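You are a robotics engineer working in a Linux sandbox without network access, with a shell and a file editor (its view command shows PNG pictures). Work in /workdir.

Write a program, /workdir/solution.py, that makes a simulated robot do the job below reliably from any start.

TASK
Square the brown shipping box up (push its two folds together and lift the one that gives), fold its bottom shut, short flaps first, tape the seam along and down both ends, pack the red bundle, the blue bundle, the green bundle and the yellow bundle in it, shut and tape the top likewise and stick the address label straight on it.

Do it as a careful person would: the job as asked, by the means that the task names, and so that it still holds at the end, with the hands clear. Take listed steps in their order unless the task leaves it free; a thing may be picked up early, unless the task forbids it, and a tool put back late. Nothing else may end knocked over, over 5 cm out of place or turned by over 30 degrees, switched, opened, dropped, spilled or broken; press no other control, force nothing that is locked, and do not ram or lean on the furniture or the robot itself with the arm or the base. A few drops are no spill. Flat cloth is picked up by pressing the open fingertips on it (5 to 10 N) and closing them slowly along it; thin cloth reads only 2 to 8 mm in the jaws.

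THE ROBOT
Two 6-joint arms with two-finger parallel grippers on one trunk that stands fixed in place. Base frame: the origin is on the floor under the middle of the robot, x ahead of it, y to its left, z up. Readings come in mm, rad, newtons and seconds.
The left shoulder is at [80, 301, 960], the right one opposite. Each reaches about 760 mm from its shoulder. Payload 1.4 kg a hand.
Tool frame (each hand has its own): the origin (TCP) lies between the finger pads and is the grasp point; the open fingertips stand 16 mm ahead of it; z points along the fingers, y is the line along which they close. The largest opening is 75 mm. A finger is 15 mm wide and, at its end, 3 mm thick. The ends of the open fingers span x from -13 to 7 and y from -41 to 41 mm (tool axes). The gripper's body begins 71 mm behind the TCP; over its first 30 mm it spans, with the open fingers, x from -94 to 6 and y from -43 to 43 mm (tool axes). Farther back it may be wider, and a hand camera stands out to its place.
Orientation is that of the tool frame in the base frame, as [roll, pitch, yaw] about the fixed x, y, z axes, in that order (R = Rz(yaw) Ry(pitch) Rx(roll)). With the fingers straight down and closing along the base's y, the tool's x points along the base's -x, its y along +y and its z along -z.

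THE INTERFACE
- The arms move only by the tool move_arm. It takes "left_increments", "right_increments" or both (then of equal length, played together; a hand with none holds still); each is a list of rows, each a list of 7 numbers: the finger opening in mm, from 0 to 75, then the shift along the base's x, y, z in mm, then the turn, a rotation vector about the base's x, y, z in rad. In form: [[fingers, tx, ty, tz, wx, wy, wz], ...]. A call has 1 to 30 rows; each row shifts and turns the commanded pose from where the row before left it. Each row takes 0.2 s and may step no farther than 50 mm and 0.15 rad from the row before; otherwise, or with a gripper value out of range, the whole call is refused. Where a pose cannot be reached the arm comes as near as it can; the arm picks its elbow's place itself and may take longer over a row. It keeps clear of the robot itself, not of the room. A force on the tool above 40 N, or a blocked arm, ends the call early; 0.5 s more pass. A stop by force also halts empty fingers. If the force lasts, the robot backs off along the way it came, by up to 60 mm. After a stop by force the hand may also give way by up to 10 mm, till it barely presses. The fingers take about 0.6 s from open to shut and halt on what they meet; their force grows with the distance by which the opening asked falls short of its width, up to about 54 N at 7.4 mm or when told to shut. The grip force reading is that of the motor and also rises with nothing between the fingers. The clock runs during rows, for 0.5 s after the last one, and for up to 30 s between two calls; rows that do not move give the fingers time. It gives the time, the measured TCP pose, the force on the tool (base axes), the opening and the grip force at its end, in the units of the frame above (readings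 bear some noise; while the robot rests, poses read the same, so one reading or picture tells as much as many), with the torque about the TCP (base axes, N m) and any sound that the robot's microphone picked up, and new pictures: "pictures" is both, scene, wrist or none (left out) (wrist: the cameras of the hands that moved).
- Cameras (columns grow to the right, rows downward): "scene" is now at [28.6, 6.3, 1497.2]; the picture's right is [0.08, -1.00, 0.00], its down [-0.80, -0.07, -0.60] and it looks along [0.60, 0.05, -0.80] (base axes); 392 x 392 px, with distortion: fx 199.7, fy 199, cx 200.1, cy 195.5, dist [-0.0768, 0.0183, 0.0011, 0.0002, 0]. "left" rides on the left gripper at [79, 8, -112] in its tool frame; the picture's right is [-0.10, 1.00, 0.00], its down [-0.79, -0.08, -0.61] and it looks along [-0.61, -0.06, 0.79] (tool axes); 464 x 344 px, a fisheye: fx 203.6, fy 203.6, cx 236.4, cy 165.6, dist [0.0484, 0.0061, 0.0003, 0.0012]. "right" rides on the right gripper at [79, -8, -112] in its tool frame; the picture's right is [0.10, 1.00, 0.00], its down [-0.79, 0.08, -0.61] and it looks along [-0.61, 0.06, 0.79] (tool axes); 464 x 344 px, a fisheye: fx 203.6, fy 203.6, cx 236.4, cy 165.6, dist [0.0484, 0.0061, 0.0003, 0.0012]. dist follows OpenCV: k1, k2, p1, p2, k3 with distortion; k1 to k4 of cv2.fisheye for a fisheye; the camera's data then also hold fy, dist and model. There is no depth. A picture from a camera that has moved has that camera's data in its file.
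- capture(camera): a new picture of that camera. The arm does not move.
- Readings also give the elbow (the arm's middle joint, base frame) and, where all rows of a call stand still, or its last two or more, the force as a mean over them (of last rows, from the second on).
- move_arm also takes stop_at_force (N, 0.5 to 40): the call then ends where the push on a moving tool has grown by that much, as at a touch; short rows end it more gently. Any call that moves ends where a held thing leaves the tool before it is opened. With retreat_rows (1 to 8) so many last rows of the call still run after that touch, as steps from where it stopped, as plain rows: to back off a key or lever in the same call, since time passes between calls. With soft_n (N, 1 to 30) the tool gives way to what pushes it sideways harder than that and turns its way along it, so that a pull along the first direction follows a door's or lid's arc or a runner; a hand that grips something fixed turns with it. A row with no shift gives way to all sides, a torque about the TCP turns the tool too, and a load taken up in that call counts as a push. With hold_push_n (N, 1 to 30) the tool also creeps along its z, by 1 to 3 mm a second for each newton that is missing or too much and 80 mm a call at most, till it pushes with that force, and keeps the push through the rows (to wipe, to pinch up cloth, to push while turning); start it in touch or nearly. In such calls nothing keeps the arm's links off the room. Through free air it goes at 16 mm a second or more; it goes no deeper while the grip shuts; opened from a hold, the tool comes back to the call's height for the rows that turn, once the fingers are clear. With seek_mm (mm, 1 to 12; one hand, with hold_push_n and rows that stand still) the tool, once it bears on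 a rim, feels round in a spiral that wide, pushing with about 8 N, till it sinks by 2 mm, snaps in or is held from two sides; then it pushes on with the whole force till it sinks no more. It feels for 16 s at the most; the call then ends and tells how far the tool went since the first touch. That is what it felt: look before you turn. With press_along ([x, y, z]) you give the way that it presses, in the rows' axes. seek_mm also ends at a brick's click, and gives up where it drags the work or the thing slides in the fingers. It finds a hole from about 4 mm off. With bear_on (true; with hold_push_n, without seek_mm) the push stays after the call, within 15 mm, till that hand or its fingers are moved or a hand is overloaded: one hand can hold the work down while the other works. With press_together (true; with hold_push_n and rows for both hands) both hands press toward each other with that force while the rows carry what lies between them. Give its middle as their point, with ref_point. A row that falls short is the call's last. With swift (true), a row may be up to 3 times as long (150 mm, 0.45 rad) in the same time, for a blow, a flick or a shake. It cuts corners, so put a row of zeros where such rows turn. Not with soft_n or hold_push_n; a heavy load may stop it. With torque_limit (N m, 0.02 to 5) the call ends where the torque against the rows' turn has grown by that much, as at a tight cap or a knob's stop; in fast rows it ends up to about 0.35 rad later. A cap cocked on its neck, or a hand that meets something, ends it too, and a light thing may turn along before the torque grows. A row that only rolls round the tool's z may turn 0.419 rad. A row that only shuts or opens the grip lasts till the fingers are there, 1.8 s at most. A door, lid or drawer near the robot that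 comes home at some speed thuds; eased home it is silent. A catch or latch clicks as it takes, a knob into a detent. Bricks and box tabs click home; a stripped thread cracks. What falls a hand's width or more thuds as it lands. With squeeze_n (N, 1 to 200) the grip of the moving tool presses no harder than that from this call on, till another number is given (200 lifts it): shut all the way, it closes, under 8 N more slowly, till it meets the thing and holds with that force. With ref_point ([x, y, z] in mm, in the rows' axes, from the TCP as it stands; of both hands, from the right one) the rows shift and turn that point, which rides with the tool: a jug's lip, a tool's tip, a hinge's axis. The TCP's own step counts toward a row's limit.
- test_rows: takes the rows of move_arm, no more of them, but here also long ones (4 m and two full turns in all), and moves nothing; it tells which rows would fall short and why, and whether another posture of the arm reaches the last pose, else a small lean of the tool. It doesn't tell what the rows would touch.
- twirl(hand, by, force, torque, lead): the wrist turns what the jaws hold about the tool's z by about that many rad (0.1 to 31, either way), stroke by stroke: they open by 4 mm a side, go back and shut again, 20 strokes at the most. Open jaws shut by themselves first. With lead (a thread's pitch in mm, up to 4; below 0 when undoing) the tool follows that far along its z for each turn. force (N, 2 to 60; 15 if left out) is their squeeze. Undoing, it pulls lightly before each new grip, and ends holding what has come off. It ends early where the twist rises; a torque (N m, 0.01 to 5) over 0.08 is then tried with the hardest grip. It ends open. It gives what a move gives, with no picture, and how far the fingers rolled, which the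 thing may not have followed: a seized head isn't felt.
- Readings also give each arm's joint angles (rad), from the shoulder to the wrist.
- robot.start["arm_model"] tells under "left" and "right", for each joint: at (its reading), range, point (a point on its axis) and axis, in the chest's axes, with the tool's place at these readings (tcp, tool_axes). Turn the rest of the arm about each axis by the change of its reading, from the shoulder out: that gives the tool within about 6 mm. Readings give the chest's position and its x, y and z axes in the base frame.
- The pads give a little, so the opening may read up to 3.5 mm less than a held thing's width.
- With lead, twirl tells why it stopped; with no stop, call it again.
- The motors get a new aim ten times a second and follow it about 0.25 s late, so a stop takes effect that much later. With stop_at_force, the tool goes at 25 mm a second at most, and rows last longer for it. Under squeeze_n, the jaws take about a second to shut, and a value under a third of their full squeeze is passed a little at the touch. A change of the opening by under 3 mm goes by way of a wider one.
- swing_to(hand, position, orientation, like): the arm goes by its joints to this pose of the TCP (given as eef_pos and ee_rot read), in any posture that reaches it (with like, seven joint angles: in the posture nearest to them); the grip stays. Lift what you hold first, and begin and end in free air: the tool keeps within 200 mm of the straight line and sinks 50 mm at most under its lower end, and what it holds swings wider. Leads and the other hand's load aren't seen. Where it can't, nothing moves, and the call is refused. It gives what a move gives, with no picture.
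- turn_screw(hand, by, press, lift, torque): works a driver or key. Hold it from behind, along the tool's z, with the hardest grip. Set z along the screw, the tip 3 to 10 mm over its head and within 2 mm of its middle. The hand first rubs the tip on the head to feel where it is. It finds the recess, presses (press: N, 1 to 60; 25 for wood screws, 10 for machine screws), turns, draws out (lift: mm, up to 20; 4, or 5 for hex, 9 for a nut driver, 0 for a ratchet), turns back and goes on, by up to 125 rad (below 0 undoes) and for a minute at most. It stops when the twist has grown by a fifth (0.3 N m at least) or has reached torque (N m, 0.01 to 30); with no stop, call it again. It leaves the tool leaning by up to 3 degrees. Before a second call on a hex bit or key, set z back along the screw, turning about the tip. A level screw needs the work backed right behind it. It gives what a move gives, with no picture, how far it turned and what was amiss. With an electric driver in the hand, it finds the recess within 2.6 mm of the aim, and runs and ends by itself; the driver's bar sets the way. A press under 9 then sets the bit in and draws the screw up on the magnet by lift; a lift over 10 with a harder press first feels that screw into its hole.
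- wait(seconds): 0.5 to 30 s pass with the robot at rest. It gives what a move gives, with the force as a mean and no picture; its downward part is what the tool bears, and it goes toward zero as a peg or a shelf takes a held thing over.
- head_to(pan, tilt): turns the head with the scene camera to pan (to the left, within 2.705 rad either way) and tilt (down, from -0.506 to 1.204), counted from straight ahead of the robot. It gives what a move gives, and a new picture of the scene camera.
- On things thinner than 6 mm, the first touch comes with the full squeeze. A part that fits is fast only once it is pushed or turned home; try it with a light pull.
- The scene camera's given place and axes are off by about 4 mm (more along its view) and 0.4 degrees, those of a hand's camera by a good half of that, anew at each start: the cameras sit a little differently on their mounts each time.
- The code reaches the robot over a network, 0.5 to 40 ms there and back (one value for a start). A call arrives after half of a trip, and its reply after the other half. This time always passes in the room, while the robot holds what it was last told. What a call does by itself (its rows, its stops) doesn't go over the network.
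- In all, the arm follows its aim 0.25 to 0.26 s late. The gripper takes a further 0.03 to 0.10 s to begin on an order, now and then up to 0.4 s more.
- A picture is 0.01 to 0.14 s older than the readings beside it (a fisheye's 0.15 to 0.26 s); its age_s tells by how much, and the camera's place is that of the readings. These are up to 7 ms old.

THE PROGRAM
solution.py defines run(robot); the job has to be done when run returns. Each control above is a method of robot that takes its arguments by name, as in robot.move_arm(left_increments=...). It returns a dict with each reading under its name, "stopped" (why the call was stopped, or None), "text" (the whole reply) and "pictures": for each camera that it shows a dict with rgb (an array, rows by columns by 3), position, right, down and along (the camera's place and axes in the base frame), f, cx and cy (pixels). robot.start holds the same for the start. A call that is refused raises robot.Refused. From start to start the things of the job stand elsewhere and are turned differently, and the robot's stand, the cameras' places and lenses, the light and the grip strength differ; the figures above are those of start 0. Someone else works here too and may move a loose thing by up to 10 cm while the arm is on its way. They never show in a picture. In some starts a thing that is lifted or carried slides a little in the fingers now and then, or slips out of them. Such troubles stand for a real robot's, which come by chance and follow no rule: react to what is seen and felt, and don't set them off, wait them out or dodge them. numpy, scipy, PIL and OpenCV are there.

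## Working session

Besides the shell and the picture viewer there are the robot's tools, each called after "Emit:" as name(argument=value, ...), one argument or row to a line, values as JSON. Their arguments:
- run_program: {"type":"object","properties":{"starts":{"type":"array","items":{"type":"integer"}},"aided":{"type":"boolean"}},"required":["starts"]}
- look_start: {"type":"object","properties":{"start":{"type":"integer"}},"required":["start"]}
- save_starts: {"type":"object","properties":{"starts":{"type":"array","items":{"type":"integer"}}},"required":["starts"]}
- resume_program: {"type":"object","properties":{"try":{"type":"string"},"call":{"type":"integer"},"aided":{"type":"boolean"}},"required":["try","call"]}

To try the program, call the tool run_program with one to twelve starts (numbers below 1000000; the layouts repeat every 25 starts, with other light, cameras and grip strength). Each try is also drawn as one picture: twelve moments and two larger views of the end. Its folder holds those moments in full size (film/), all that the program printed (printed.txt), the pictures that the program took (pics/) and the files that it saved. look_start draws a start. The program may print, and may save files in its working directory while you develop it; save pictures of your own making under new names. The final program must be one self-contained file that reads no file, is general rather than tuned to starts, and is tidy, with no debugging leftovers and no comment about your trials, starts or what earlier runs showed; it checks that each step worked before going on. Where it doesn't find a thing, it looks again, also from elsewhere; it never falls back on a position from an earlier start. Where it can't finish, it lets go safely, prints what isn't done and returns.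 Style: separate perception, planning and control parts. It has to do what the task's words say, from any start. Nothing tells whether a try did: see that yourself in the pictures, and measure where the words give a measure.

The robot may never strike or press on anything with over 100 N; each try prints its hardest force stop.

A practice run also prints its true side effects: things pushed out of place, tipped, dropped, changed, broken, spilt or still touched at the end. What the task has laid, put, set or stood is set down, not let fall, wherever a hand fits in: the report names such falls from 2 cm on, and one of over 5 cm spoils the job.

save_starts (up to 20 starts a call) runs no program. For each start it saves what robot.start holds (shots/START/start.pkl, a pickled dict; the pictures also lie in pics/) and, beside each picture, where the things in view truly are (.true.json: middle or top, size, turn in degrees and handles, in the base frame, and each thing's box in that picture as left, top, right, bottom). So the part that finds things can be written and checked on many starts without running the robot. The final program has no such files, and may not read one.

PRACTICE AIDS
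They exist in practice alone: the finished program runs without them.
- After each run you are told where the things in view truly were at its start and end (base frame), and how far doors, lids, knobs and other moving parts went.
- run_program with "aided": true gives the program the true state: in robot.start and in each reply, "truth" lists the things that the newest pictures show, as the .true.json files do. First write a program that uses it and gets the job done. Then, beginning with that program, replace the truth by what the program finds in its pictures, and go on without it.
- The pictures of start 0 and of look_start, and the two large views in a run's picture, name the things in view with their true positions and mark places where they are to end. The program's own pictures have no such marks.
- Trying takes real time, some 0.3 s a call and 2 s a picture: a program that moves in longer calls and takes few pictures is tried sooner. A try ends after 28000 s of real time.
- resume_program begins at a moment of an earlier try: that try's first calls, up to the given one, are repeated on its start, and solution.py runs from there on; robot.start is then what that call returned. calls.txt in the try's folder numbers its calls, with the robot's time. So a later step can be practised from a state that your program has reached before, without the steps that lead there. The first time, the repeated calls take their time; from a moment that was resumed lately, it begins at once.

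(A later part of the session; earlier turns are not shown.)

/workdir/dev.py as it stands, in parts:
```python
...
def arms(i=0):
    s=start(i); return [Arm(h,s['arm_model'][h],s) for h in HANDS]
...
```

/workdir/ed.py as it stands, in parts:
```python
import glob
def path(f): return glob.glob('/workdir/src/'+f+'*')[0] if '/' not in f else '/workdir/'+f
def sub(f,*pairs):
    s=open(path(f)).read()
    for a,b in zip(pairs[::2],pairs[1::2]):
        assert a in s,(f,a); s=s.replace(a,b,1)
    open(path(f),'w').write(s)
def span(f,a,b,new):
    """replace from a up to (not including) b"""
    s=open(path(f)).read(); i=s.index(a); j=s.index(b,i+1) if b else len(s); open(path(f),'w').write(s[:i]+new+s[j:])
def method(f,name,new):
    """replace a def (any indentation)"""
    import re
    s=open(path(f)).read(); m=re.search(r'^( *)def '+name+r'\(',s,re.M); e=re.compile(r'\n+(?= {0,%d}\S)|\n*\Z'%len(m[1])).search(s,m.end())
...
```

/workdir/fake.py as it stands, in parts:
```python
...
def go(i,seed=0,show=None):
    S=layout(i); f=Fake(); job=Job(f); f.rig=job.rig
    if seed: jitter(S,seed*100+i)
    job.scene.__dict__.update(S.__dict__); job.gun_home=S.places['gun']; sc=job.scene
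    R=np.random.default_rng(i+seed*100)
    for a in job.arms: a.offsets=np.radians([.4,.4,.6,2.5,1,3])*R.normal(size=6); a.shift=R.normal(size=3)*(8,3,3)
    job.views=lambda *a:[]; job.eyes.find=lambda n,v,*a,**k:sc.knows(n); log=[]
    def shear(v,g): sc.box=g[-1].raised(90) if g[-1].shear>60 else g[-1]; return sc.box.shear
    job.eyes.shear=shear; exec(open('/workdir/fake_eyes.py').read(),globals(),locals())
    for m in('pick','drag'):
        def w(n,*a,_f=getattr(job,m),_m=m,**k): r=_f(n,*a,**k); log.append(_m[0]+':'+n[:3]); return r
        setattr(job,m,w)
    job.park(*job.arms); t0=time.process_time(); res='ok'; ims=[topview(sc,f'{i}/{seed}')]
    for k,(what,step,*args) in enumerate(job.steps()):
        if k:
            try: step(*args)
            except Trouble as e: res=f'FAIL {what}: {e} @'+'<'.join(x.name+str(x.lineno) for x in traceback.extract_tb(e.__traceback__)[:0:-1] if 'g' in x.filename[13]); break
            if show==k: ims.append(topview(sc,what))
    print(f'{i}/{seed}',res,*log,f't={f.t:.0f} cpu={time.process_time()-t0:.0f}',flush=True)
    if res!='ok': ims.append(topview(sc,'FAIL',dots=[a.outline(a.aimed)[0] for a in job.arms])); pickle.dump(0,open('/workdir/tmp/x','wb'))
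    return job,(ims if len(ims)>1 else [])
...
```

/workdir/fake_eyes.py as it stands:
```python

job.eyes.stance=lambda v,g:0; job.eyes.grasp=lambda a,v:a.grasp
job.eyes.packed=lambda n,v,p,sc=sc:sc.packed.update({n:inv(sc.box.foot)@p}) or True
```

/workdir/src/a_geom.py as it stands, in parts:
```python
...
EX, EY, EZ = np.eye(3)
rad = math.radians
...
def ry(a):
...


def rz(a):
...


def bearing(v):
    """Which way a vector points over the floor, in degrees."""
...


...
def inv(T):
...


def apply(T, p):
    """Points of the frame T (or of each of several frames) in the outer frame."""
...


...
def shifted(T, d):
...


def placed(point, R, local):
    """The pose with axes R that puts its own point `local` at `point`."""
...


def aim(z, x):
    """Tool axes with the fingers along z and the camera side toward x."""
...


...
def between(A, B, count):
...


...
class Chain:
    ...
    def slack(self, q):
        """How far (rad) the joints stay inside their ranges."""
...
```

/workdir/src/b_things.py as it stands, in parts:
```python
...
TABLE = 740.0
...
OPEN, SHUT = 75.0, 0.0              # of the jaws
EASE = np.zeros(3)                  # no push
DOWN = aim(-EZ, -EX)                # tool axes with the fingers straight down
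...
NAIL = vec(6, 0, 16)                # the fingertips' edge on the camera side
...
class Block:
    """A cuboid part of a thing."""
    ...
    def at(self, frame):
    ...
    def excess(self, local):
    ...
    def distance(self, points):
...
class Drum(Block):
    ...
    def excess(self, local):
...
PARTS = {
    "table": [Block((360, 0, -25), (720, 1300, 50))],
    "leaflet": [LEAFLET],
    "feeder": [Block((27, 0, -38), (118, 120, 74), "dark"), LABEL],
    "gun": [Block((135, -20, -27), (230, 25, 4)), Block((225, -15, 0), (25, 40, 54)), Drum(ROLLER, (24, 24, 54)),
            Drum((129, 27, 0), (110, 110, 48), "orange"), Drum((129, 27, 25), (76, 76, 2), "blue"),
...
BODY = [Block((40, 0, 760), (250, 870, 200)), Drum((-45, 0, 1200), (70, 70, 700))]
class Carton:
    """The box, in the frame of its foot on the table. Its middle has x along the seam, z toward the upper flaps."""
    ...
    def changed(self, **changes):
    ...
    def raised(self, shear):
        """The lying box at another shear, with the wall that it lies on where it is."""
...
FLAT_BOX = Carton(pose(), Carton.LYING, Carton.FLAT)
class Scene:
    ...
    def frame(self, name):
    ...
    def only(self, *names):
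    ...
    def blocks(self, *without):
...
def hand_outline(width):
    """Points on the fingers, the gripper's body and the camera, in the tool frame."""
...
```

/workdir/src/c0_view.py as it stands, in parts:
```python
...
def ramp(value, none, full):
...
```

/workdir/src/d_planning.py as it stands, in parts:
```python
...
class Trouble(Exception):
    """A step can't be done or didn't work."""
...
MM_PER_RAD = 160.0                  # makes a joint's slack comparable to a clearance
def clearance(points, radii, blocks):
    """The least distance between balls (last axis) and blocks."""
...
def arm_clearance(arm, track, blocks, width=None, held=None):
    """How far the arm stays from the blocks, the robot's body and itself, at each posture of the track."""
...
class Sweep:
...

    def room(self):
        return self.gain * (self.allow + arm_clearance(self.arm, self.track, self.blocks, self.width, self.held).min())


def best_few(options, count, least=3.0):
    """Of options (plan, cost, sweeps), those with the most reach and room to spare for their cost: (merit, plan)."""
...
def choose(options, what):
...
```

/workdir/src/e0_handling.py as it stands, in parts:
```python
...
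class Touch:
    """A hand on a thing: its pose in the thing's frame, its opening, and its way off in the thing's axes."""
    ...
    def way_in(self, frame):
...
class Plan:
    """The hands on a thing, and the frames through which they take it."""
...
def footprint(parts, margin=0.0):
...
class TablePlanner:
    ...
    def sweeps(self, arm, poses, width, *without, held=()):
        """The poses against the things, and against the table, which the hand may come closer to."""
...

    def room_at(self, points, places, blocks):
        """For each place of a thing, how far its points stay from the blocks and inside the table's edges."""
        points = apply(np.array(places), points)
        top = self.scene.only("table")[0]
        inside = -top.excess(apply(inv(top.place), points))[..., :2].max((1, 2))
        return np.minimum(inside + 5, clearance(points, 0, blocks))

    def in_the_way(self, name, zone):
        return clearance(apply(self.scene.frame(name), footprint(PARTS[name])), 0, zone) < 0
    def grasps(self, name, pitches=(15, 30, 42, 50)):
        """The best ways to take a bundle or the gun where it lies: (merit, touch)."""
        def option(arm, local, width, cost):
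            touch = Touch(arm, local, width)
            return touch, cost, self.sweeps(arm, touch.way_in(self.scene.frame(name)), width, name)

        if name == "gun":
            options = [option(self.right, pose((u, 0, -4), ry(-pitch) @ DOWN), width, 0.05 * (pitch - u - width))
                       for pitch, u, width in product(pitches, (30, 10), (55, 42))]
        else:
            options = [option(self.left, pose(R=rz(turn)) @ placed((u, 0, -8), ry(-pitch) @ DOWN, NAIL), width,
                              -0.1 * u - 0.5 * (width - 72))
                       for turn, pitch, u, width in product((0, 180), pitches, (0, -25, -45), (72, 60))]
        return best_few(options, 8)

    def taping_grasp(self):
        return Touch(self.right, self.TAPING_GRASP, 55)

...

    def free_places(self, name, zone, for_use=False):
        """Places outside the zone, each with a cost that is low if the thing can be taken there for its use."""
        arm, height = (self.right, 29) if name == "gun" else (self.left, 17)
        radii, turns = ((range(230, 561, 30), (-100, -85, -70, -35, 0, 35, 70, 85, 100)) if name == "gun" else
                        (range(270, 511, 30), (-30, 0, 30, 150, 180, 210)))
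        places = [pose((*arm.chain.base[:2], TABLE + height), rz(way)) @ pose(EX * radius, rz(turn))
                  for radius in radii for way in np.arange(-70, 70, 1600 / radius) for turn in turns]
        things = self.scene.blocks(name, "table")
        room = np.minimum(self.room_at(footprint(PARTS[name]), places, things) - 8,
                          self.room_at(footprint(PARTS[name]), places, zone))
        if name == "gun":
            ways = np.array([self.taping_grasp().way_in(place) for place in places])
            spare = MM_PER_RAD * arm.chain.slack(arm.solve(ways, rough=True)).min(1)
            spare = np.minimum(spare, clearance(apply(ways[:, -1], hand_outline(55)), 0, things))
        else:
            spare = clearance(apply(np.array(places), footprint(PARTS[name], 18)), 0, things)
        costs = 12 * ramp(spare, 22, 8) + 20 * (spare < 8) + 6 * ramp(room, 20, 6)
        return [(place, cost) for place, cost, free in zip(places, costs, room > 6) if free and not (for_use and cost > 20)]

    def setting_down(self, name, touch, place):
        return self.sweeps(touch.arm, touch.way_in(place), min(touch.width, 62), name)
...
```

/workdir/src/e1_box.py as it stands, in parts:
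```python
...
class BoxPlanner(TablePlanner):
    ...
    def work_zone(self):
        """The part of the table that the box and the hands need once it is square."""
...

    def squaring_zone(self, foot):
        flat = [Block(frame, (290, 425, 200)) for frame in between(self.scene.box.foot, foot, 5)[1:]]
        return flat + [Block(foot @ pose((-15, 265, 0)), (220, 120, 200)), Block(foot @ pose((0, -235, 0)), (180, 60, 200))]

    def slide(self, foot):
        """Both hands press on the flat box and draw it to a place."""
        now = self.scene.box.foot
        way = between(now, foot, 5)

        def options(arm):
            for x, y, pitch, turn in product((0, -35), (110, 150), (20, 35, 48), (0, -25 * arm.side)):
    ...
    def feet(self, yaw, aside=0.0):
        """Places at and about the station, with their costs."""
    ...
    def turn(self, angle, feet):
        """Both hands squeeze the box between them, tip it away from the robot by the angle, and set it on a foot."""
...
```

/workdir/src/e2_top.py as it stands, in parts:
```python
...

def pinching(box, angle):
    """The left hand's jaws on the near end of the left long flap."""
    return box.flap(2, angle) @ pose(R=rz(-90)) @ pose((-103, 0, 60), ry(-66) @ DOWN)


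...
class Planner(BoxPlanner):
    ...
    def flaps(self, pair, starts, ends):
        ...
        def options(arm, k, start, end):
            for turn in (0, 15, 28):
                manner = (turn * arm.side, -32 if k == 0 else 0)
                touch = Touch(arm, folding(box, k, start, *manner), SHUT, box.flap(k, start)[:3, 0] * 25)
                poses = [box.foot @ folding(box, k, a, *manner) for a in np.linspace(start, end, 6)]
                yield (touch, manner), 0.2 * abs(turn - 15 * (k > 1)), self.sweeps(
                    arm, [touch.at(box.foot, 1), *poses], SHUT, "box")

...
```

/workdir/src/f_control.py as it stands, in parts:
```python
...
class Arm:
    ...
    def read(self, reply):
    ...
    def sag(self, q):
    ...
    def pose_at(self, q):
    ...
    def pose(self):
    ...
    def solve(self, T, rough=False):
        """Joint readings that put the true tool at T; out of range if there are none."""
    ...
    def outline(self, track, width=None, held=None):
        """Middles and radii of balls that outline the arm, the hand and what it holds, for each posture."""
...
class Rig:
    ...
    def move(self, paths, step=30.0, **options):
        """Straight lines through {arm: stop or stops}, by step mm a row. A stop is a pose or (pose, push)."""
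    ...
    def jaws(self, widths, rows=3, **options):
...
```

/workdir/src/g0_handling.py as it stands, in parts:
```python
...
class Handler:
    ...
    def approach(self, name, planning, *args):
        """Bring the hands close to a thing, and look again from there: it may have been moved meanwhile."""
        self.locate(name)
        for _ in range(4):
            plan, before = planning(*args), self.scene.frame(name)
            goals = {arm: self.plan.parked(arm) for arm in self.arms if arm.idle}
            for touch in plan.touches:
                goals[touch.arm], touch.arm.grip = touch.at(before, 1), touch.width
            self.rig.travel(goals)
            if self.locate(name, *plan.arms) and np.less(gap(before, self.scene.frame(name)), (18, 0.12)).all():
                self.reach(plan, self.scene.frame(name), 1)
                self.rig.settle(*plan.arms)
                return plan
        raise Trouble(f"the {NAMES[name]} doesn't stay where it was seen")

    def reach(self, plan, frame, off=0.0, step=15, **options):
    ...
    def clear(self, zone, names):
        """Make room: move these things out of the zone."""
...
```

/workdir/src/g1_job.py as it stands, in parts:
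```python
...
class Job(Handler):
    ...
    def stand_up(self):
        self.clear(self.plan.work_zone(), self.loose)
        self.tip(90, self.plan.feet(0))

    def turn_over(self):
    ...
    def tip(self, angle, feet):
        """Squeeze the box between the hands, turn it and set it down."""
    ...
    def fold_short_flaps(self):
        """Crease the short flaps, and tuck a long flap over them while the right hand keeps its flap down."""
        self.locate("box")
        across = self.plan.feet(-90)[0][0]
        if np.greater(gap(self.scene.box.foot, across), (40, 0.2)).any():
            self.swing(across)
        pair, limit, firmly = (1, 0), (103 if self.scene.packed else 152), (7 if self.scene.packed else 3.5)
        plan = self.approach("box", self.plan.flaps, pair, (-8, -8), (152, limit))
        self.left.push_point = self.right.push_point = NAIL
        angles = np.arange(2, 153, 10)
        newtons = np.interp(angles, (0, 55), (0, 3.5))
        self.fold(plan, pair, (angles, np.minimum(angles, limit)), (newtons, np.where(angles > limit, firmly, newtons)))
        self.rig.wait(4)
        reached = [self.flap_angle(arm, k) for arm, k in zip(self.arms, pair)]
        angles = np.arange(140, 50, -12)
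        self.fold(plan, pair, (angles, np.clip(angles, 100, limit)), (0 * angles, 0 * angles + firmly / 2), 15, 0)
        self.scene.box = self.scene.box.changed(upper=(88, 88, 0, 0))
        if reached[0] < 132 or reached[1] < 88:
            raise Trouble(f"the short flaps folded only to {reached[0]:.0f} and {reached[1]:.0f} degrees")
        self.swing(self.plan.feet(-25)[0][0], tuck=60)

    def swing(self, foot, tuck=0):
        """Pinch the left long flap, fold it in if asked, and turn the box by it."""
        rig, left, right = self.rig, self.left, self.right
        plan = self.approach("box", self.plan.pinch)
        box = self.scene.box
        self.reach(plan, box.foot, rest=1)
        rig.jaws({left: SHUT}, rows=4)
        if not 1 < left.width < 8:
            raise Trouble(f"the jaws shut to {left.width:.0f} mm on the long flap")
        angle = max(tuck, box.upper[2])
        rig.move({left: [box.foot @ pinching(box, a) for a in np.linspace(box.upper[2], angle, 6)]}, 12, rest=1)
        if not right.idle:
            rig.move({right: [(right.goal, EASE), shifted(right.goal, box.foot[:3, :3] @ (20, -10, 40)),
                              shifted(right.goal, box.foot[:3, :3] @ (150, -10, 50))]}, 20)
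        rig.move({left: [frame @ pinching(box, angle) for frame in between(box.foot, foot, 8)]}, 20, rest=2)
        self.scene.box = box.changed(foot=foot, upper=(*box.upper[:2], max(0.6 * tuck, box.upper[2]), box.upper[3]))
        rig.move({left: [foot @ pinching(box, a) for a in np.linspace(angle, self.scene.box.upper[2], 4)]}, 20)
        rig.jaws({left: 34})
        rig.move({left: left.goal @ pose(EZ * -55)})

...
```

```bash
cd /workdir && cat > tmp/t2.py <<'EOF'
import sys
exec(open('/workdir/fake.py').read().split("def one")[0])
job,_=go(int(sys.argv[1]))
b=job.scene.box; print(b.foot[:3,3],b.yaw,job.plan.station,[np.degrees(a.offsets) for a in job.arms],[a.shift for a in job.arms])
P=job.plan; sq=P.squeezes; n=0
def s2(arm,point,way):
    global n
    out=list(sq(arm,point,way)); n+=1
    if n<=2:
        print(arm.name,way[0][:3,3],way[-1][:3,3])
        for (sl,pi),(t,c,sw) in zip(product((20, 28, 36, 44), (4, 10, 15, 19, 23, 27, 33, 42, 60)),out):
            if 10<=pi<=33:
                q=sw[0].track; m=np.minimum(q-arm.chain.lo,arm.chain.hi-q)
                print(sl,pi,np.degrees(m.min(0)).round(),m.argmin(0),[round(s.room()) for s in sw])
    return out
P.squeezes=s2
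try: P.turn(90,P.feet(0))
except NoRoom as e: print(e)
EOF
python3 tmp/t2.py 4
```

```text
4/0 FAIL standing the box bottom up: there is no room or reach to turn the box @approach68<tip116<stand_up101 p:gun d:box t=80 cpu=7
[440.    64.95 740.  ] 1.917278513984945e-16 [435.  25. 740.] [array([-0.26, -0.07,  1.  ,  1.65, -1.64, -0.02]), array([ 0.1 ,  0.09,  0.95,  0.79,  0.51, -4.48])] [array([-4.99,  0.45, -4.82]), array([18.02, -5.75,  3.31])]
left [440.    64.95 740.  ] [346.  25. 877.]
20 10 [132.  62.  52.  22.   5.  42.] [0 1 2 1 0 1] [47, -3, 25]
20 15 [132.  64.  54.  20.   6.  42.] [ 0  1  2 10  0  8] [30, -7, 25]
20 19 [132.  63.  55.  16.   7.  42.] [ 0 10  2 10  0  8] [18, -9, 25]
20 23 [132.  62.  57.  12.   8.  41.] [ 0 10  2 10  0  8] [8, -12, 25]
20 27 [132.  61.  58.   9.   9.  41.] [ 0 10  2 10  0  8] [-1, -13, 25]
20 33 [132.  59.  61.   4.  10.  40.] [ 0 10  2 10  0  8] [-11, -11, 25]
28 10 [132.  63.  45.   9.  12.  35.] [0 1 2 1 0 1] [58, -2, 25]
28 15 [132.  66.  46.  20.  12.  37.] [0 1 2 1 0 8] [46, -5, 25]
28 19 [132.  67.  46.  17.  13.  37.] [ 0 10  2  8  0  8] [38, -7, 25]
28 23 [132.  65.  47.  13.  14.  37.] [ 0 10  2  8  0  8] [31, -9, 25]
28 27 [132.  64.  49.   8.  15.  36.] [ 0 10  2  8  0  8] [26, -11, 25]
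28 33 [132.  61.  51.   2.  16.  36.] [ 0 10  2  8  0  8] [21, -12, 25]
36 10 [132.  64.  39.   1.  19.  33.] [0 1 2 1 0 1] [69, -4, 25]
36 15 [132.  67.  39.  11.  20.  34.] [0 1 2 1 0 8] [62, -5, 25]
36 19 [132.  70.  39.  15.  21.  34.] [ 0 10  2  8  0  8] [58, -6, 25]
36 23 [132.  68.  40.  11.  21.  33.] [ 0 10  2  8  0  8] [56, -8, 25]
36 27 [132.  65.  41.   6.  22.  33.] [ 0 10  2  8  0  8] [55, -9, 25]
36 33 [132.  62.  43.  -1.  24.  33.] [ 0 10  2  8  0  8] [55, -11, 25]
44 10 [132.  65.  32.  -6.  28.  31.] [0 1 2 1 0 8] [81, -11, 25]
44 15 [132.  69.  32.   4.  29.  31.] [0 1 2 1 0 8] [80, -13, 25]
44 19 [133.  72.  33.  12.  29.  31.] [ 0 10  2  1  0  8] [80, -14, 25]
44 23 [133.  69.  33.   8.  30.  31.] [ 0 10  2  8  0  8] [82, -15, 25]
44 27 [133.  66.  34.   3.  30.  30.] [ 0 10  2  8  0  8] [85, -14, 25]
44 33 [133.  62.  37.  -4.  32.  30.] [ 0 10  2  8  0  8] [91, -12, 25]
right [440.    64.95 740.  ] [346.  25. 877.]
20 10 [148.  57.  44.  -3.  17.  11.] [10  1  3  1  8  6] [46, 19, 25]
20 15 [148.  58.  44.   1.  17.  10.] [10  1  3  1  8  5] [29, 26, 25]
20 19 [148.  59.  44.   5.  17.   9.] [10  1  3  1  8  5] [17, 31, 25]
20 23 [148.  60.  45.   8.  17.   9.] [10  1  3  1  8  5] [6, 36, 25]
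20 27 [148.  61.  45.  12.  16.   8.] [10  1  3  1  8  5] [-3, 38, 25]
20 33 [148.  63.  46.  18.  16.   7.] [10  1  2  1  8  5] [-13, 35, 25]
28 10 [149.  59.  38.  -8.  25.  13.] [10  1  3  1  8  6] [57, 18, 25]
28 15 [149.  61.  38.  -2.  25.  12.] [10  1  3  1  8  5] [44, 26, 25]
28 19 [149.  62.  39.   2.  25.  11.] [10  1  3  1  8  5] [36, 33, 25]
28 23 [149.  64.  40.   6.  24.  11.] [10  1  2  1  8  5] [29, 40, 25]
28 27 [149.  65.  40.  11.  24.  11.] [10  1  2  1  8  5] [24, 47, 25]
28 33 [149.  68.  40.  18.  24.  10.] [10  1  2  1  8  4] [19, 50, 25]
36 10 [150.  60.  32. -12.  33.  13.] [10  1  3  0  8  6] [68, 22, 25]
36 15 [150.  63.  33.  -6.  33.  12.] [10  1  3  1  8  5] [61, 33, 25]
36 19 [150.  65.  34.  -1.  32.  12.] [10  1  2  1  8  5] [57, 41, 25]
36 23 [150.  67.  34.   4.  32.  11.] [10  1  2  1  8  5] [54, 46, 25]
36 27 [150.  69.  34.  10.  32.  11.] [10  1  2  1  8  5] [53, 51, 26]
36 33 [150.  69.  35.  14.  31.  10.] [10 10  2  8  8  4] [54, 58, 26]
44 10 [152.  61.  28. -17.  41.  12.] [10  0  3  0  8  6] [80, 25, 25]
44 15 [152.  64.  29. -10.  40.  11.] [10  1  3  0  8  5] [78, 32, 25]
44 19 [152.  67.  29.  -4.  40.  11.] [10  1  2  0  8  5] [79, 38, 26]
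44 23 [152.  70.  29.   3.  39.  10.] [10  1  2  1  8  5] [80, 44, 26]
44 27 [152.  73.  29.   9.  39.  10.] [10 10  2  1  8  5] [83, 51, 26]
44 33 [152.  69.  30.   8.  39.  10.] [10 10  0  8  8  4] [90, 60, 26]
there is no room or reach to turn the box
```

```bash
cd /workdir && cat >> dev.py <<'EOF'
def culprit(sw,scene):
    pts,rad_=sw.arm.outline(sw.track,sw.width,sw.held); out=[]
    for n,bl in [(n,scene.only(n)) for n in (*scene.places,'box',*scene.packed)]+[('body',BODY)]:
        d=np.min([b.distance(pts[:,3:])-rad_[3:] for b in bl],0); k,j=np.unravel_index(d.argmin(),d.shape); j+=3
        if d.min()<12: out.append(f"{n}:{d.min():.0f}@{k}/"+(f'limb{j}' if j<15 else str(apply(inv(sw.arm.pose_at(sw.track[k])),pts[k,j]).round().astype(int))))
    ua=np.array([cdist(p[15:],p[:6]).min() for p in pts])-45
    m=np.degrees(np.minimum(sw.track-sw.arm.chain.lo,sw.arm.chain.hi-sw.track)); k,j=np.unravel_index(m.argmin(),m.shape)
    return f'slack j{j+1}:{m.min():.0f}@{k} '+' '.join(out)+(f' self:{ua.min():.0f}@{ua.argmin()}' if ua.min()<12 else '')
EOF
sed -i 's/print(sl,pi,np.degrees.*/print(sl,pi,culprit(sw[1],job.scene))/; s/if 10<=pi<=33/if pi in(15,23) and sl in(28,36)/' tmp/t2.py; for i in 4 10 12; do python3 tmp/t2.py $i; done
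```

```text
4/0 FAIL standing the box bottom up: there is no room or reach to turn the box @approach68<tip116<stand_up101 p:gun d:box t=80 cpu=7
[440.    64.95 740.  ] 1.917278513984945e-16 [435.  25. 740.] [array([-0.26, -0.07,  1.  ,  1.65, -1.64, -0.02]), array([ 0.1 ,  0.09,  0.95,  0.79,  0.51, -4.48])] [array([-4.99,  0.45, -4.82]), array([18.02, -5.75,  3.31])]
left [440.    64.95 740.  ] [346.  25. 877.]
28 15 slack j5:12@0 table:10@1/[-90  63 -55] red:-5@0/[-94  45 -71] box:-2@8/[ 6 40  6]
28 23 slack j4:13@8 table:7@1/[-90  63 -55] red:-9@0/[-94  45 -71] box:-2@5/[ 6 33  6]
36 15 slack j4:11@1 red:-5@0/[-90  63 -55] box:-2@4/[-13  33  16]
36 23 slack j4:11@8 red:-8@0/[-90  63 -55] box:-2@6/[-13 -36  16]
right [440.    64.95 740.  ] [346.  25. 877.]
28 15 slack j4:-2@1 table:10@1/[-90 -63 -55] box:0@2/[ 6 36 16]
28 23 slack j4:6@1 table:6@1/[-90 -63 -55] box:0@2/[ 6 36 16]
36 15 slack j4:-6@1 box:0@2/[ 6 36 16]
36 23 slack j4:4@1 box:0@2/[ 6 36 16]
there is no room or reach to turn the box
10/0 FAIL standing the box bottom up: there is no room or reach to turn the box @approach68<tip116<stand_up101 p:gun d:box t=77 cpu=8
[440.    64.95 740.  ] -2.740632999002822e-16 [435.  25. 740.] [array([-0.44, -0.29, -0.47,  0.67, -0.25,  0.38]), array([-0.18, -0.3 , -0.49, -0.86, -0.05, -2.92])] [array([6.74, 2.57, 1.43]), array([-9.08,  0.92, -5.56])]
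left [440.    64.95 740.  ] [346.  25. 877.]
28 15 slack j5:11@0 table:11@1/[-90  63 -55] red:-5@0/[-90  63 -55] box:-2@8/[ 6 40  6]
28 23 slack j5:12@0 table:7@1/[-90  63 -55] red:-9@0/[-94  45 -71] box:-2@4/[-13 -33  16]
36 15 slack j4:9@1 red:-11@0/[-90  63 -55] box:-2@4/[-13  33  16]
36 23 slack j4:13@8 red:-11@0/[-90  63 -55] box:-2@4/[-13  33  16]
right [440.    64.95 740.  ] [346.  25. 877.]
28 15 slack j4:7@1 table:10@1/[-90 -63 -55] feeder:4@0/limb13 box:0@2/[ 6 36 16]
28 23 slack j6:15@5 table:6@1/[-90 -63 -55] feeder:7@0/limb13 box:0@2/[ 6 36 16]
36 15 slack j4:3@1 box:0@2/[ 6 36 16]
36 23 slack j4:14@1 box:0@2/[ 6 36 16]
there is no room or reach to turn the box
12/0 FAIL standing the box bottom up: there is no room or reach to turn the box @approach68<tip116<stand_up101 p:gun p:red p:gre d:box t=115 cpu=11
[440.    64.95 740.  ] -5.3904073832261e-15 [435.  25. 740.] [array([-0.  ,  0.42,  0.44,  1.81,  1.62, -3.62]), array([ 0.4 , -0.01,  0.3 , -4.78,  0.15, -2.72])] [array([-5.02, -3.96, -0.32]), array([14.2 ,  2.66,  2.85])]
left [440.    64.95 740.  ] [346.  25. 877.]
28 15 slack j5:8@0 table:10@1/[-90  63 -55] green:-5@0/[-94  45 -71] box:-2@8/[ 6 40  6]
28 23 slack j5:10@0 table:7@1/[-90  63 -55] green:-9@0/[-94  45 -71] box:-2@4/[-13 -33  16]
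36 15 slack j4:11@1 green:-12@0/[-90  63 -55] box:-2@4/[-13  33  16]
36 23 slack j4:11@8 green:-13@0/[-90  63 -55] box:-2@6/[-13 -36  16]
right [440.    64.95 740.  ] [346.  25. 877.]
28 15 slack j4:4@1 table:10@1/[-90 -63 -55] box:0@2/[ 6 36 16]
28 23 slack j4:13@1 table:6@1/[-90 -63 -55] box:0@2/[ 6 36 16]
36 15 slack j4:1@1 box:0@2/[ 6 36 16]
36 23 slack j4:11@1 box:0@2/[ 6 36 16]
there is no room or reach to turn the box
```

```bash
cd /workdir && cat > tmp/t3.py <<'EOF'
exec(open('/workdir/dev.py').read())
L,R=arms()
b=Carton(pose(),Carton.LYING)
print(b.middle[:3,3])
for slant,pitch in product((28,36,44),(15,23,30)):
    fingers = (math.sin(rad(slant)), -math.cos(rad(slant)), 0)
    t=Touch(L, placed((0,124,89), ry(pitch) @ aim(fingers, -EX), NAIL), 66, (0, 30, 0))
    F=pose((440,65,740))
    p,r=L.outline(L.solve(np.array([t.at(F,1),t.at(F)]),True),66); p=p.reshape(-1,3)-F[:3,3]; r=np.tile(r,2)
    for h in (45,65):
        m=p[:,2]-r<h; print(slant,pitch,h,(p[m]-r[m,None]).min(0).round(),(p[m]+r[m,None]).max(0).round())
EOF
python3 tmp/t3.py
```

```text
[ 0.  0. 89.]
28 15 45 [-50. 147.  11.] [ 39. 304.  45.]
28 15 65 [-83. 124.  11.] [ 42. 380. 138.]
28 23 45 [-57. 147.   7.] [ 32. 304.  44.]
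28 23 65 [-82. 124.   7.] [ 38. 380. 144.]
28 30 45 [-52. 147.   5.] [ 26. 304.  45.]
28 30 65 [-79. 124.   5.] [ 35. 380. 149.]
36 15 45 [-58. 148.  15.] [ 24. 307.  45.]
36 15 65 [-108.  124.   15.] [ 24. 372. 145.]
36 23 45 [-65. 150.  13.] [ 18. 307.  45.]
36 23 65 [-66. 124.  13.] [ 18. 307.  65.]
36 30 45 [-50. 150.  13.] [ 12. 307.  45.]
36 30 65 [-69. 124.  13.] [ 19. 307.  64.]
44 15 45 [-66. 152.  19.] [  2. 308.  44.]
44 15 65 [-92. 124.  19.] [  9. 308.  65.]
44 23 45 [-63. 152.  20.] [ -4. 286.  45.]
44 23 65 [-72. 124.  20.] [  3. 308.  65.]
44 30 45 [-51. 152.  21.] [ -9. 286.  45.]
44 30 65 [-76. 124.  21.] [ -2. 308.  64.]
```

```bash
cd /workdir && cat > tmp/e.py <<'EOF'
exec(open('/workdir/ed.py').read())
method('e1_','squaring_zone','''
    def squaring_zone(self, foot):
        flat = [Block(frame, (290, 425, 200)) for frame in between(self.scene.box.foot, foot, 5)[1:]]
        hands = [Block(foot @ pose((-15, 265, 0)), (220, 120, 200)), Block(foot @ pose((0, -235, 0)), (180, 60, 200))]
        return flat + hands + self.turning_zone(foot @ FLAT_BOX.raised(90).foot)

    @staticmethod
    def turning_zone(foot):
        return [Block(foot @ pose((-20, 0, 0)), (115, 630, 200))]
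''')
method('e2_','pinch','''
    def pinch(self, foot, tuck):
        """The left hand pinches its long flap, folds it in by the angle tuck, and swings the box to a foot by it."""
        box, options = self.scene.box, []
        start, held, rest = box.upper[2], max(tuck, box.upper[2]), max(0.6 * tuck, box.upper[2])
        stages = [(box.foot, a) for a in np.linspace(start, held, 5)] + [(f, held) for f in between(box.foot, foot, 6)]
        for pitch in (66, 56, 74):
            local = pinching(box, start, pitch)
            touch = Touch(self.left, local, 34, -50 * local[:3, 2])
            way = [frame @ pinching(box, angle, pitch) for frame, angle in stages + [(foot, rest)]]
            options.append((Plan([touch], way, box.changed(foot=foot, upper=(*box.upper[:2], rest, box.upper[3]))),
                            0.3 * abs(pitch - 66), self.sweeps(self.left, [touch.at(box.foot, 1), *way], 34, "box")))
        return choose(options, "turn the box by a flap")
''')
sub('e2_','def pinching(box, angle):','def pinching(box, angle, pitch):','ry(-66) @ DOWN)\n','ry(-pitch) @ DOWN)\n','for turn in (0, 15, 28):','for turn in (0, 15, 28, 38):')
method('g1_','swing','''
    def swing(self, foot, tuck=0):
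        """Pinch the left long flap, fold it in if asked, and turn the box by it."""
        rig, left, right = self.rig, self.left, self.right
        plan = self.approach("box", self.plan.pinch, foot, tuck)
        box = self.scene.box
        self.reach(plan, box.foot, rest=1)
        rig.jaws({left: SHUT}, rows=4)
        if not 1 < left.width < 8:
            raise Trouble(f"the jaws shut to {left.width:.0f} mm on the long flap")
        rig.move({left: plan.way[1:5]}, 12, rest=1)
        if not right.idle:
            rig.move({right: [(right.goal, EASE), shifted(right.goal, box.foot[:3, :3] @ (20, -10, 40)),
                              shifted(right.goal, box.foot[:3, :3] @ (150, -10, 50))]}, 20)
        rig.move({left: plan.way[5:]}, 20, rest=2)
        self.scene.box = plan.result
        rig.jaws({left: 34})
        rig.move({left: left.goal @ pose(EZ * -55)})
''')
sub('g1_','''        self.clear(self.plan.work_zone(), self.loose)
        self.tip(90, self.plan.feet(0))
''','''        self.clear(self.plan.work_zone() + self.plan.turning_zone(self.scene.box.foot), self.loose)
        self.tip(90, self.plan.feet(10))
''','across = self.plan.feet(-90)','across = self.plan.feet(-80)')
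sub('g0_','''                self.reach(plan, self.scene.frame(name), 1)
''','''                plan = planning(*args) if name == "box" else plan
                self.reach(plan, self.scene.frame(name), 1)
''')
EOF
python3 tmp/e.py; time python3 fake.py 0 1 2 3 4 5 6 7 8 9 10 11 12 13 14
```

```text
1/0 FAIL taping the bottom: there is no room or reach to take the tape gun @approach68<pick87<take_gun200<tape224 p:gun p:red d:box t=168 cpu=17
3/0 FAIL taping the bottom: there is no room or reach to take the tape gun @approach68<pick87<take_gun200<tape224 p:gun d:box p:gun p:gun t=177 cpu=17
6/0 FAIL taping the bottom: there is no room or reach to take the tape gun @approach68<pick87<take_gun200<tape224 p:gun p:red p:blu p:yel d:box p:gun p:gun t=233 cpu=23
10/0 FAIL taping the bottom: there is no room or reach to take the tape gun @approach68<pick87<take_gun200<tape224 p:gun p:red d:box p:gun p:gun t=200 cpu=22
13/0 FAIL taping the bottom: there is no room or reach to take the tape gun @approach68<pick87<take_gun200<tape224 p:gun p:red d:box p:gun p:gun t=195 cpu=19multiprocessing.pool.RemoteTraceback: 
"""
Traceback (most recent call last):
  File "/workdir/fake.py", line 47, in one
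    def one(a): return go(*map(int,a.split('/')),show=int(os.environ.get('SHOW',-1)))[1]
                       ~~^^^^^^^^^^^^^^^^^^^^^^^^^^^^^^^^^^^^^^^^^^^^^^^^^^^^^^^^^^^^
  File "/workdir/fake.py", line 41, in go
    try: step(*args)
         ~~~~^^^^^^^
  File "/workdir/src/g1_job.py", line 228, in tape
    self.check_grasp(right)
    ~~~~~~~~~~~~~~~~^^^^^^^
  File "/workdir/src/g0_handling.py", line 101, in check_grasp
    grasp = self.eyes.grasp(arm, self.views(arm, show_held=True))
                                 ~~~~~~~~~~^^^^^^^^^^^^^^^^^^^^^
TypeError: go.<locals>.<lambda>() got an unexpected keyword argument 'show_held'
"""

The above exception was the direct cause of the following exception:

Traceback (most recent call last):
  File "/workdir/fake.py", line 50, in <module>
    ims=sum(mp.Pool(2).map(one,sys.argv[1:],1),[])
            ~~~~~~~~~~~~~~^^^^^^^^^^^^^^^^^^^^
TypeError: go.<locals>.<lambda>() got an unexpected keyword argument 'show_held'

real	1m53.688s
user	3m39.059s
sys	0m4.348s
```

```bash
cd /workdir && sed -i 's/job.views=lambda \*a:\[\]/job.views=lambda *a,**k:[]/' fake.py && cat > tmp/t3.py <<'EOF'
exec(open('/workdir/dev.py').read())
L,R=arms()
for tilt,away in ((10,None),(0,None),(10,(0,0,45))):
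  print('tilt',tilt,away)
  t=Touch(R,pose((40,0,-6),ry(-tilt)@rz(180)@DOWN),55,away)
  turns=range(-180,181,15)
  print('    ',*['%4d'%a for a in turns])
  for r in range(200,521,40):
    print('%4d'%r,*['%4.0f'%max(-9,np.degrees(R.chain.slack(R.solve(np.array(t.way_in(pose((60+r,-300,769),rz(a)))),True)).min())) for a in turns])
EOF
python3 tmp/t3.py; python3 fake.py 1 3 6 10 13
```

```text
tilt 10 None
     -180 -165 -150 -135 -120 -105  -90  -75  -60  -45  -30  -15    0   15   30   45   60   75   90  105  120  135  150  165  180
 200   33   33   32   31   29   26   24   21    6   -9   -9   -9   -9   -9   -9   -9    6   21   24   26   29   31   32   33   33
 240   38   38   39   41   38   36   33   21    5   -9   -9   -9   -9   -9   -9   -9    5   21   33   36   38   41   39   38   38
 280   35   35   36   38   41   44   35   19    4   -9   -9   -9   -9   -9   -9   -9    4   19   35   44   41   38   36   35   35
 320   31   31   33   35   37   41   34   19    3   -9   -9   -9   -9   -9   -9   -9    3   19   34   41   37   35   33   31   31
 360   26   26   28   30   33   37   33   18    2   -9   -9   -9   -9   -9   -9   -9    2   18   33   37   33   30   28   26   26
 400   20   20   22   24   28   32   33   17    2   -9   -9   -9   -9   -9   -9   -9    2   17   33   32   28   24   22   20   20
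 440   10   11   13   16   20   25   30   17    1   -9   -9   -9   -9   -9   -9   -9    1   17   30   25   20   16   13   11   10
 480   -9   -9   -5    3    9   15   22   17    1   -9   -9   -9   -9   -9   -9   -9    1   17   22   15    9    3   -5   -9   -9
 520   -9   -9   -9   -9   -9   -9    5   16    1   -9   -9   -9   -9   -9   -9   -9    1   16    5   -9   -9   -9   -9   -9   -9
tilt 0 None
     -180 -165 -150 -135 -120 -105  -90  -75  -60  -45  -30  -15    0   15   30   45   60   75   90  105  120  135  150  165  180
 200   24   24   24   24   24   23   23   14   -1   -9   -9   -9   -9   -9   -9   -9   -1   14   23   23   24   24   24   24   24
 240   34   34   33   33   33   33   29   14   -1   -9   -9   -9   -9   -9   -9   -9   -1   14   29   33   33   33   33   34   34
 280   44   44   43   43   43   43   29   14   -1   -9   -9   -9   -9   -9   -9   -9   -1   14   29   43   43   43   43   44   44
 320   43   43   43   43   43   43   29   14   -1   -9   -9   -9   -9   -9   -9   -9   -1   14   29   43   43   43   43   43   43
 360   39   39   39   39   40   40   29   14   -1   -9   -9   -9   -9   -9   -9   -9   -1   14   29   40   40   39   39   39   39
 400   35   35   35   35   35   35   29   14   -2   -9   -9   -9   -9   -9   -9   -9   -2   14   29   35   35   35   35   35   35
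 440   29   29   29   29   29   29   29   13   -2   -9   -9   -9   -9   -9   -9   -9   -2   13   29   29   29   29   29   29   29
 480   20   20   20   20   20   21   21   13   -2   -9   -9   -9   -9   -9   -9   -9   -2   13   21   21   20   20   20   20   20
 520   -9   -9   -9   -8    0    3    4    5   -2   -9   -9   -9   -9   -9   -9   -9   -2    5    4    3    0   -8   -9   -9   -9
tilt 10 (0, 0, 45)
     -180 -165 -150 -135 -120 -105  -90  -75  -60  -45  -30  -15    0   15   30   45   60   75   90  105  120  135  150  165  180
 200   33   33   32   31   29   26   24   21    6   -9   -9   -9   -9   -9   -9   -9    6   21   24   26   29   31   32   33   33
 240   43   43   42   41   38   36   33   21    5   -9   -9   -9   -9   -9   -9   -9    5   21   33   36   38   41   42   43   43
 280   42   42   43   45   48   46   35   19    4   -9   -9   -9   -9   -9   -9   -9    4   19   35   46   48   45   43   42   42
 320   37   38   39   41   44   47   34   19    3   -9   -9   -9   -9   -9   -9   -9    3   19   34   47   44   41   39   38   37
 360   32   33   34   36   39   43   33   18    2   -9   -9   -9   -9   -9   -9   -9    2   18   33   43   39   36   34   33   32
 400   26   26   28   30   33   37   33   17    2   -9   -9   -9   -9   -9   -9   -9    2   17   33   37   33   30   28   26   26
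 440   17   18   20   22   26   31   32   17    1   -9   -9   -9   -9   -9   -9   -9    1   17   32   31   26   22   20   18   17
 480    2    3    6   11   16   21   27   17    1   -9   -9   -9   -9   -9   -9   -9    1   17   27   21   16   11    6    3    2
 520   -9   -9   -9   -9   -9   -9   13   16    1   -9   -9   -9   -9   -9   -9   -9    1   16   13   -9   -9   -9   -9   -9   -9
3/0 FAIL taping the bottom: there is no room or reach to take the tape gun @approach68<pick87<take_gun200<tape224 p:gun d:box p:gun p:gun t=177 cpu=18
1/0 FAIL taping the bottom: there is no room or reach to take the tape gun @approach68<pick87<take_gun200<tape224 p:gun p:red d:box t=168 cpu=18
10/0 FAIL taping the bottom: there is no room or reach to take the tape gun @approach68<pick87<take_gun200<tape224 p:gun p:red d:box p:gun p:gun t=200 cpu=23
6/0 FAIL taping the bottom: there is no room or reach to take the tape gun @approach68<pick87<take_gun200<tape224 p:gun p:red p:blu p:yel d:box p:gun p:gun t=233 cpu=24
13/0 FAIL taping the bottom: there is no room or reach to take the tape gun @approach68<pick87<take_gun200<tape224 p:gun p:red d:box p:gun p:gun t=195 cpu=19
```

View /workdir/tmp/a.png

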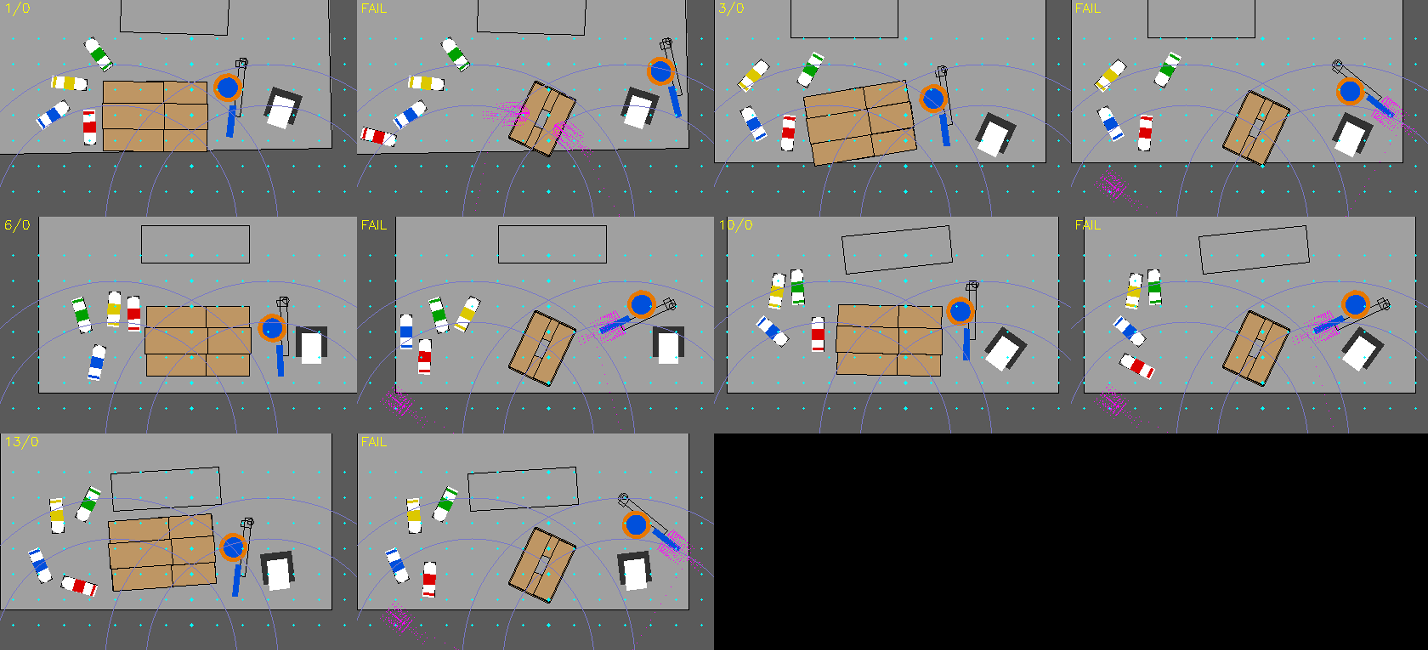

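```bash
cd /workdir && cat > tmp/t2.py <<'EOF'
import sys
exec(open('/workdir/fake.py').read().split("def one")[0])
job,_=go(int(sys.argv[1])); P=job.plan; t=P.taping_grasp()
for s in P.sweeps(P.right,t.way_in(job.scene.frame('gun')),55,'gun'): print(s.reach(),s.room(),culprit(s,job.scene))
print(job.scene.frame('gun')[:3,3],bearing(job.scene.frame('gun')[:3,0]))
EOF
python3 tmp/t2.py 3 & python3 tmp/t2.py 6; wait
```

```text
Traceback (most recent call last):
  File "<string>", line 41, in go
  File "/workdir/src/g1_job.py", line 224, in tape
    self.take_gun()
    ~~~~~~~~~~~~~^^
  File "/workdir/src/g1_job.py", line 200, in take_gun
    return self.pick("gun", self.plan.take_gun)
           ~~~~~~~~~^^^^^^^^^^^^^^^^^^^^^^^^^^^
  File "<string>", line 36, in w
  File "/workdir/src/g0_handling.py", line 87, in pick
    plan = self.approach(name, planning, *args)
  File "/workdir/src/g0_handling.py", line 68, in approach
    plan, before = planning(*args), self.scene.frame(name)
                   ~~~~~~~~^^^^^^^
  File "/workdir/src/e0_handling.py", line 106, in take_gun
    return choose([(Plan([touch]), 0, sweeps)], "take the tape gun")
  File "/workdir/src/d_planning.py", line 73, in choose
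    raise NoRoom(f"there is no room or reach to {what}")
NoRoom: there is no room or reach to take the tape gun

During handling of the above exception, another exception occurred:

Traceback (most recent call last):
  File "/workdir/tmp/t2.py", line 3, in <module>
    job,_=go(int(sys.argv[1])); P=job.plan; t=P.taping_grasp()
          ~~^^^^^^^^^^^^^^^^^^
  File "<string>", line 42, in go
  File "<string>", line 42, in <genexpr>
IndexError: string index out of range
Traceback (most recent call last):
  File "<string>", line 41, in go
  File "/workdir/src/g1_job.py", line 224, in tape
    self.take_gun()
    ~~~~~~~~~~~~~^^
  File "/workdir/src/g1_job.py", line 200, in take_gun
    return self.pick("gun", self.plan.take_gun)
           ~~~~~~~~~^^^^^^^^^^^^^^^^^^^^^^^^^^^
  File "<string>", line 36, in w
  File "/workdir/src/g0_handling.py", line 87, in pick
    plan = self.approach(name, planning, *args)
  File "/workdir/src/g0_handling.py", line 68, in approach
    plan, before = planning(*args), self.scene.frame(name)
                   ~~~~~~~~^^^^^^^
  File "/workdir/src/e0_handling.py", line 106, in take_gun
    return choose([(Plan([touch]), 0, sweeps)], "take the tape gun")
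  File "/workdir/src/d_planning.py", line 73, in choose
    raise NoRoom(f"there is no room or reach to {what}")
NoRoom: there is no room or reach to take the tape gun

During handling of the above exception, another exception occurred:

Traceback (most recent call last):
  File "/workdir/tmp/t2.py", line 3, in <module>
    job,_=go(int(sys.argv[1])); P=job.plan; t=P.taping_grasp()
          ~~^^^^^^^^^^^^^^^^^^
  File "<string>", line 42, in go
  File "<string>", line 42, in <genexpr>
IndexError: string index out of range
```

```bash
cd /workdir && sed -i "s/if 'g' in x.filename\[13\]/if 'src\/g' in x.filename/" fake.py; python3 tmp/t2.py 3 2>&1 | tail -5 & python3 tmp/t2.py 6 2>&1 | tail -5; wait
```

```text
3/0 FAIL taping the bottom: there is no room or reach to take the tape gun @approach68<pick87<take_gun200<tape224 p:gun d:box p:gun p:gun t=177 cpu=17
22.753449541473145 -2.2218791118943955 slack j6:8@3 table:-2@3/[-13  31  16] gun:-2@3/[ 6 28 16]
22.753449541473145 17.55871459856712 slack j6:8@3 table:-2@3/[-13  31  16] gun:-2@3/[ 6 28 16]
[ 533.42 -461.13  769.  ] 51.20000000000004
6/0 FAIL taping the bottom: there is no room or reach to take the tape gun @approach68<pick87<take_gun200<tape224 p:gun p:red p:blu p:yel d:box p:gun p:gun t=233 cpu=23
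36.226521746228144 2.2810166896724695 slack j6:13@3 table:-0@3/[-13 -31  16] gun:-1@3/[ 6 28 16]
36.226521746228144 71.12788684594997 slack j6:13@3 table:-0@3/[-13 -31  16] gun:-1@3/[ 6 28 16]
[ 528.39 -259.91  769.  ] -65.10638297872353
```

```bash
cd /workdir && cat > tmp/e.py <<'EOF'
exec(open('/workdir/ed.py').read())
method('d_','room','''
    def room(self):
        track = self.track - self.arm.sag(self.track)
        return self.gain * (self.allow + arm_clearance(self.arm, track, self.blocks, self.width, self.held).min())
''')
method('e0_','room_at','''
    def room_at(self, points, places, blocks):
        """For each place of a thing, how far its points stay from the blocks, and its middle from the table's rim."""
        points = apply(np.array(places), points)
        top = self.scene.only("table")[0]
        inside = -top.excess(apply(inv(top.place), points.mean(1)))[:, :2].max(1)
        return np.minimum(inside - 48, clearance(points, 0, blocks))
''')
method('e0_','free_places','''
    def free_places(self, name, zone, for_use=False):
        """Places outside the zone, each with a cost that is low if the thing can be taken there for its use."""
        arm, height = (self.right, 29) if name == "gun" else (self.left, 17)
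        radii, turns = ((range(230, 561, 25), (-112, -98, -85, -72, -35, 0, 35, 72, 85, 98, 112)) if name == "gun" else
                        (range(270, 511, 30), (-30, 0, 30, 150, 180, 210)))
        places = np.array([pose((*arm.chain.base[:2], TABLE + height), rz(way)) @ pose(EX * radius, rz(turn))
                           for radius in radii for way in np.arange(-70, 70, 1500 / radius) for turn in turns])
        things, points = self.scene.blocks(name, "table"), footprint(PARTS[name])
        places = places[self.room_at(points[::9], places, things + zone) > -20]
        room = np.minimum(self.room_at(points, places, things) - 8, self.room_at(points, places, zone))
        if name == "gun":
            ways = places[:, None] @ np.array(self.taping_grasp().way_in(pose()))
            spare = MM_PER_RAD * arm.chain.slack(arm.solve(ways, rough=True)).min(1)
            spare = np.minimum(spare, clearance(apply(ways[:, -1], hand_outline(55)), 0, things))
        else:
            spare = clearance(apply(places, footprint(PARTS[name], 18)), 0, things)
        costs = 12 * ramp(spare, 22, 8) + 20 * (spare < 8) + 6 * ramp(room, 20, 6)
        return [(place, cost) for place, cost, free in zip(places, costs, room > 6) if free and not (for_use and cost > 20)]
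''')
sub('e0_','return Touch(self.right, self.TAPING_GRASP, 55)','return Touch(self.right, self.TAPING_GRASP, 55, (-8, 0, 58))')
EOF
python3 tmp/e.py; time python3 fake.py 0 1 2 3 4 5 6 7 8 9 10 11 12 13 14
```

```text
1/0 FAIL taping the bottom: the left arm can't reach [517. 100. 974.] @tape241 p:gun p:red d:box p:gun p:gun t=222 cpu=11
parted True
3/0 FAIL taping the bottom: the left arm can't reach [480. 130. 994.] @tape249 p:gun d:box p:gun t=210 cpu=4
parted True
4/0 FAIL turning the box over: there is no room or reach to turn the box @approach68<tip116<turn_over111 p:gun p:red d:box p:gun t=244 cpu=13
parted True
6/0 FAIL turning the box over: there is no room or reach to turn the box @approach68<tip116<turn_over111 p:gun p:red p:blu p:yel d:box p:gun t=286 cpu=16
parted True
parted True
parted True
7/0 FAIL turning the box over: there is no room or reach to turn the box @approach68<tip116<turn_over111 p:gun p:red d:box p:gun t=244 cpu=12
parted True
8/0 FAIL turning the box over: there is no room or reach to turn the box @approach68<tip116<turn_over111 p:gun p:red p:gre d:box p:gun t=260 cpu=15
parted True
parted True
11/0 FAIL turning the box over: there is no room or reach to turn the box @approach68<tip116<turn_over111 p:red p:blu d:gre d:box p:gun p:gun t=284 cpu=16
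parted True
10/0 FAIL turning the box over: there is no room or reach to turn the box @approach68<tip116<turn_over111 p:gun p:red d:box p:gun t=260 cpu=29
parted True
12/0 FAIL turning the box over: there is no room or reach to turn the box @approach68<tip116<turn_over111 p:gun p:red p:blu p:gre d:box p:gun t=279 cpu=16
parted True
14/0 FAIL turning the box over: there is no room or reach to turn the box @approach68<tip116<turn_over111 p:gun d:box p:gun t=228 cpu=9
parted Truemultiprocessing.pool.RemoteTraceback: 
"""
Traceback (most recent call last):
  File "/workdir/fake.py", line 47, in one
    def one(a): return go(*map(int,a.split('/')),show=int(os.environ.get('SHOW',-1)))[1]
                       ~~^^^^^^^^^^^^^^^^^^^^^^^^^^^^^^^^^^^^^^^^^^^^^^^^^^^^^^^^^^^^
  File "/workdir/fake.py", line 41, in go
    try: step(*args)
         ~~~~^^^^^^^
  File "/workdir/src/g1_job.py", line 294, in pack
    if not self.eyes.packed(name, [rig.view(arm.name)], pose(place[:3, 3], rz(bearing(place[:3, 0])))):
                                   ~~~~~~~~^^^^^^^^^^
  File "/workdir/src/f_control.py", line 144, in view
    view = View(self.note(self.robot.capture(camera=camera))["pictures"][camera], camera)
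                          ^^^^^^^^^^^^^^^^^^
AttributeError: 'Fake' object has no attribute 'capture'
"""

The above exception was the direct cause of the following exception:

Traceback (most recent call last):
  File "/workdir/fake.py", line 50, in <module>
    ims=sum(mp.Pool(2).map(one,sys.argv[1:],1),[])
            ~~~~~~~~~~~~~~^^^^^^^^^^^^^^^^^^^^
AttributeError: 'Fake' object has no attribute 'capture'

real	2m1.028s
user	3m50.981s
sys	0m2.228s
```

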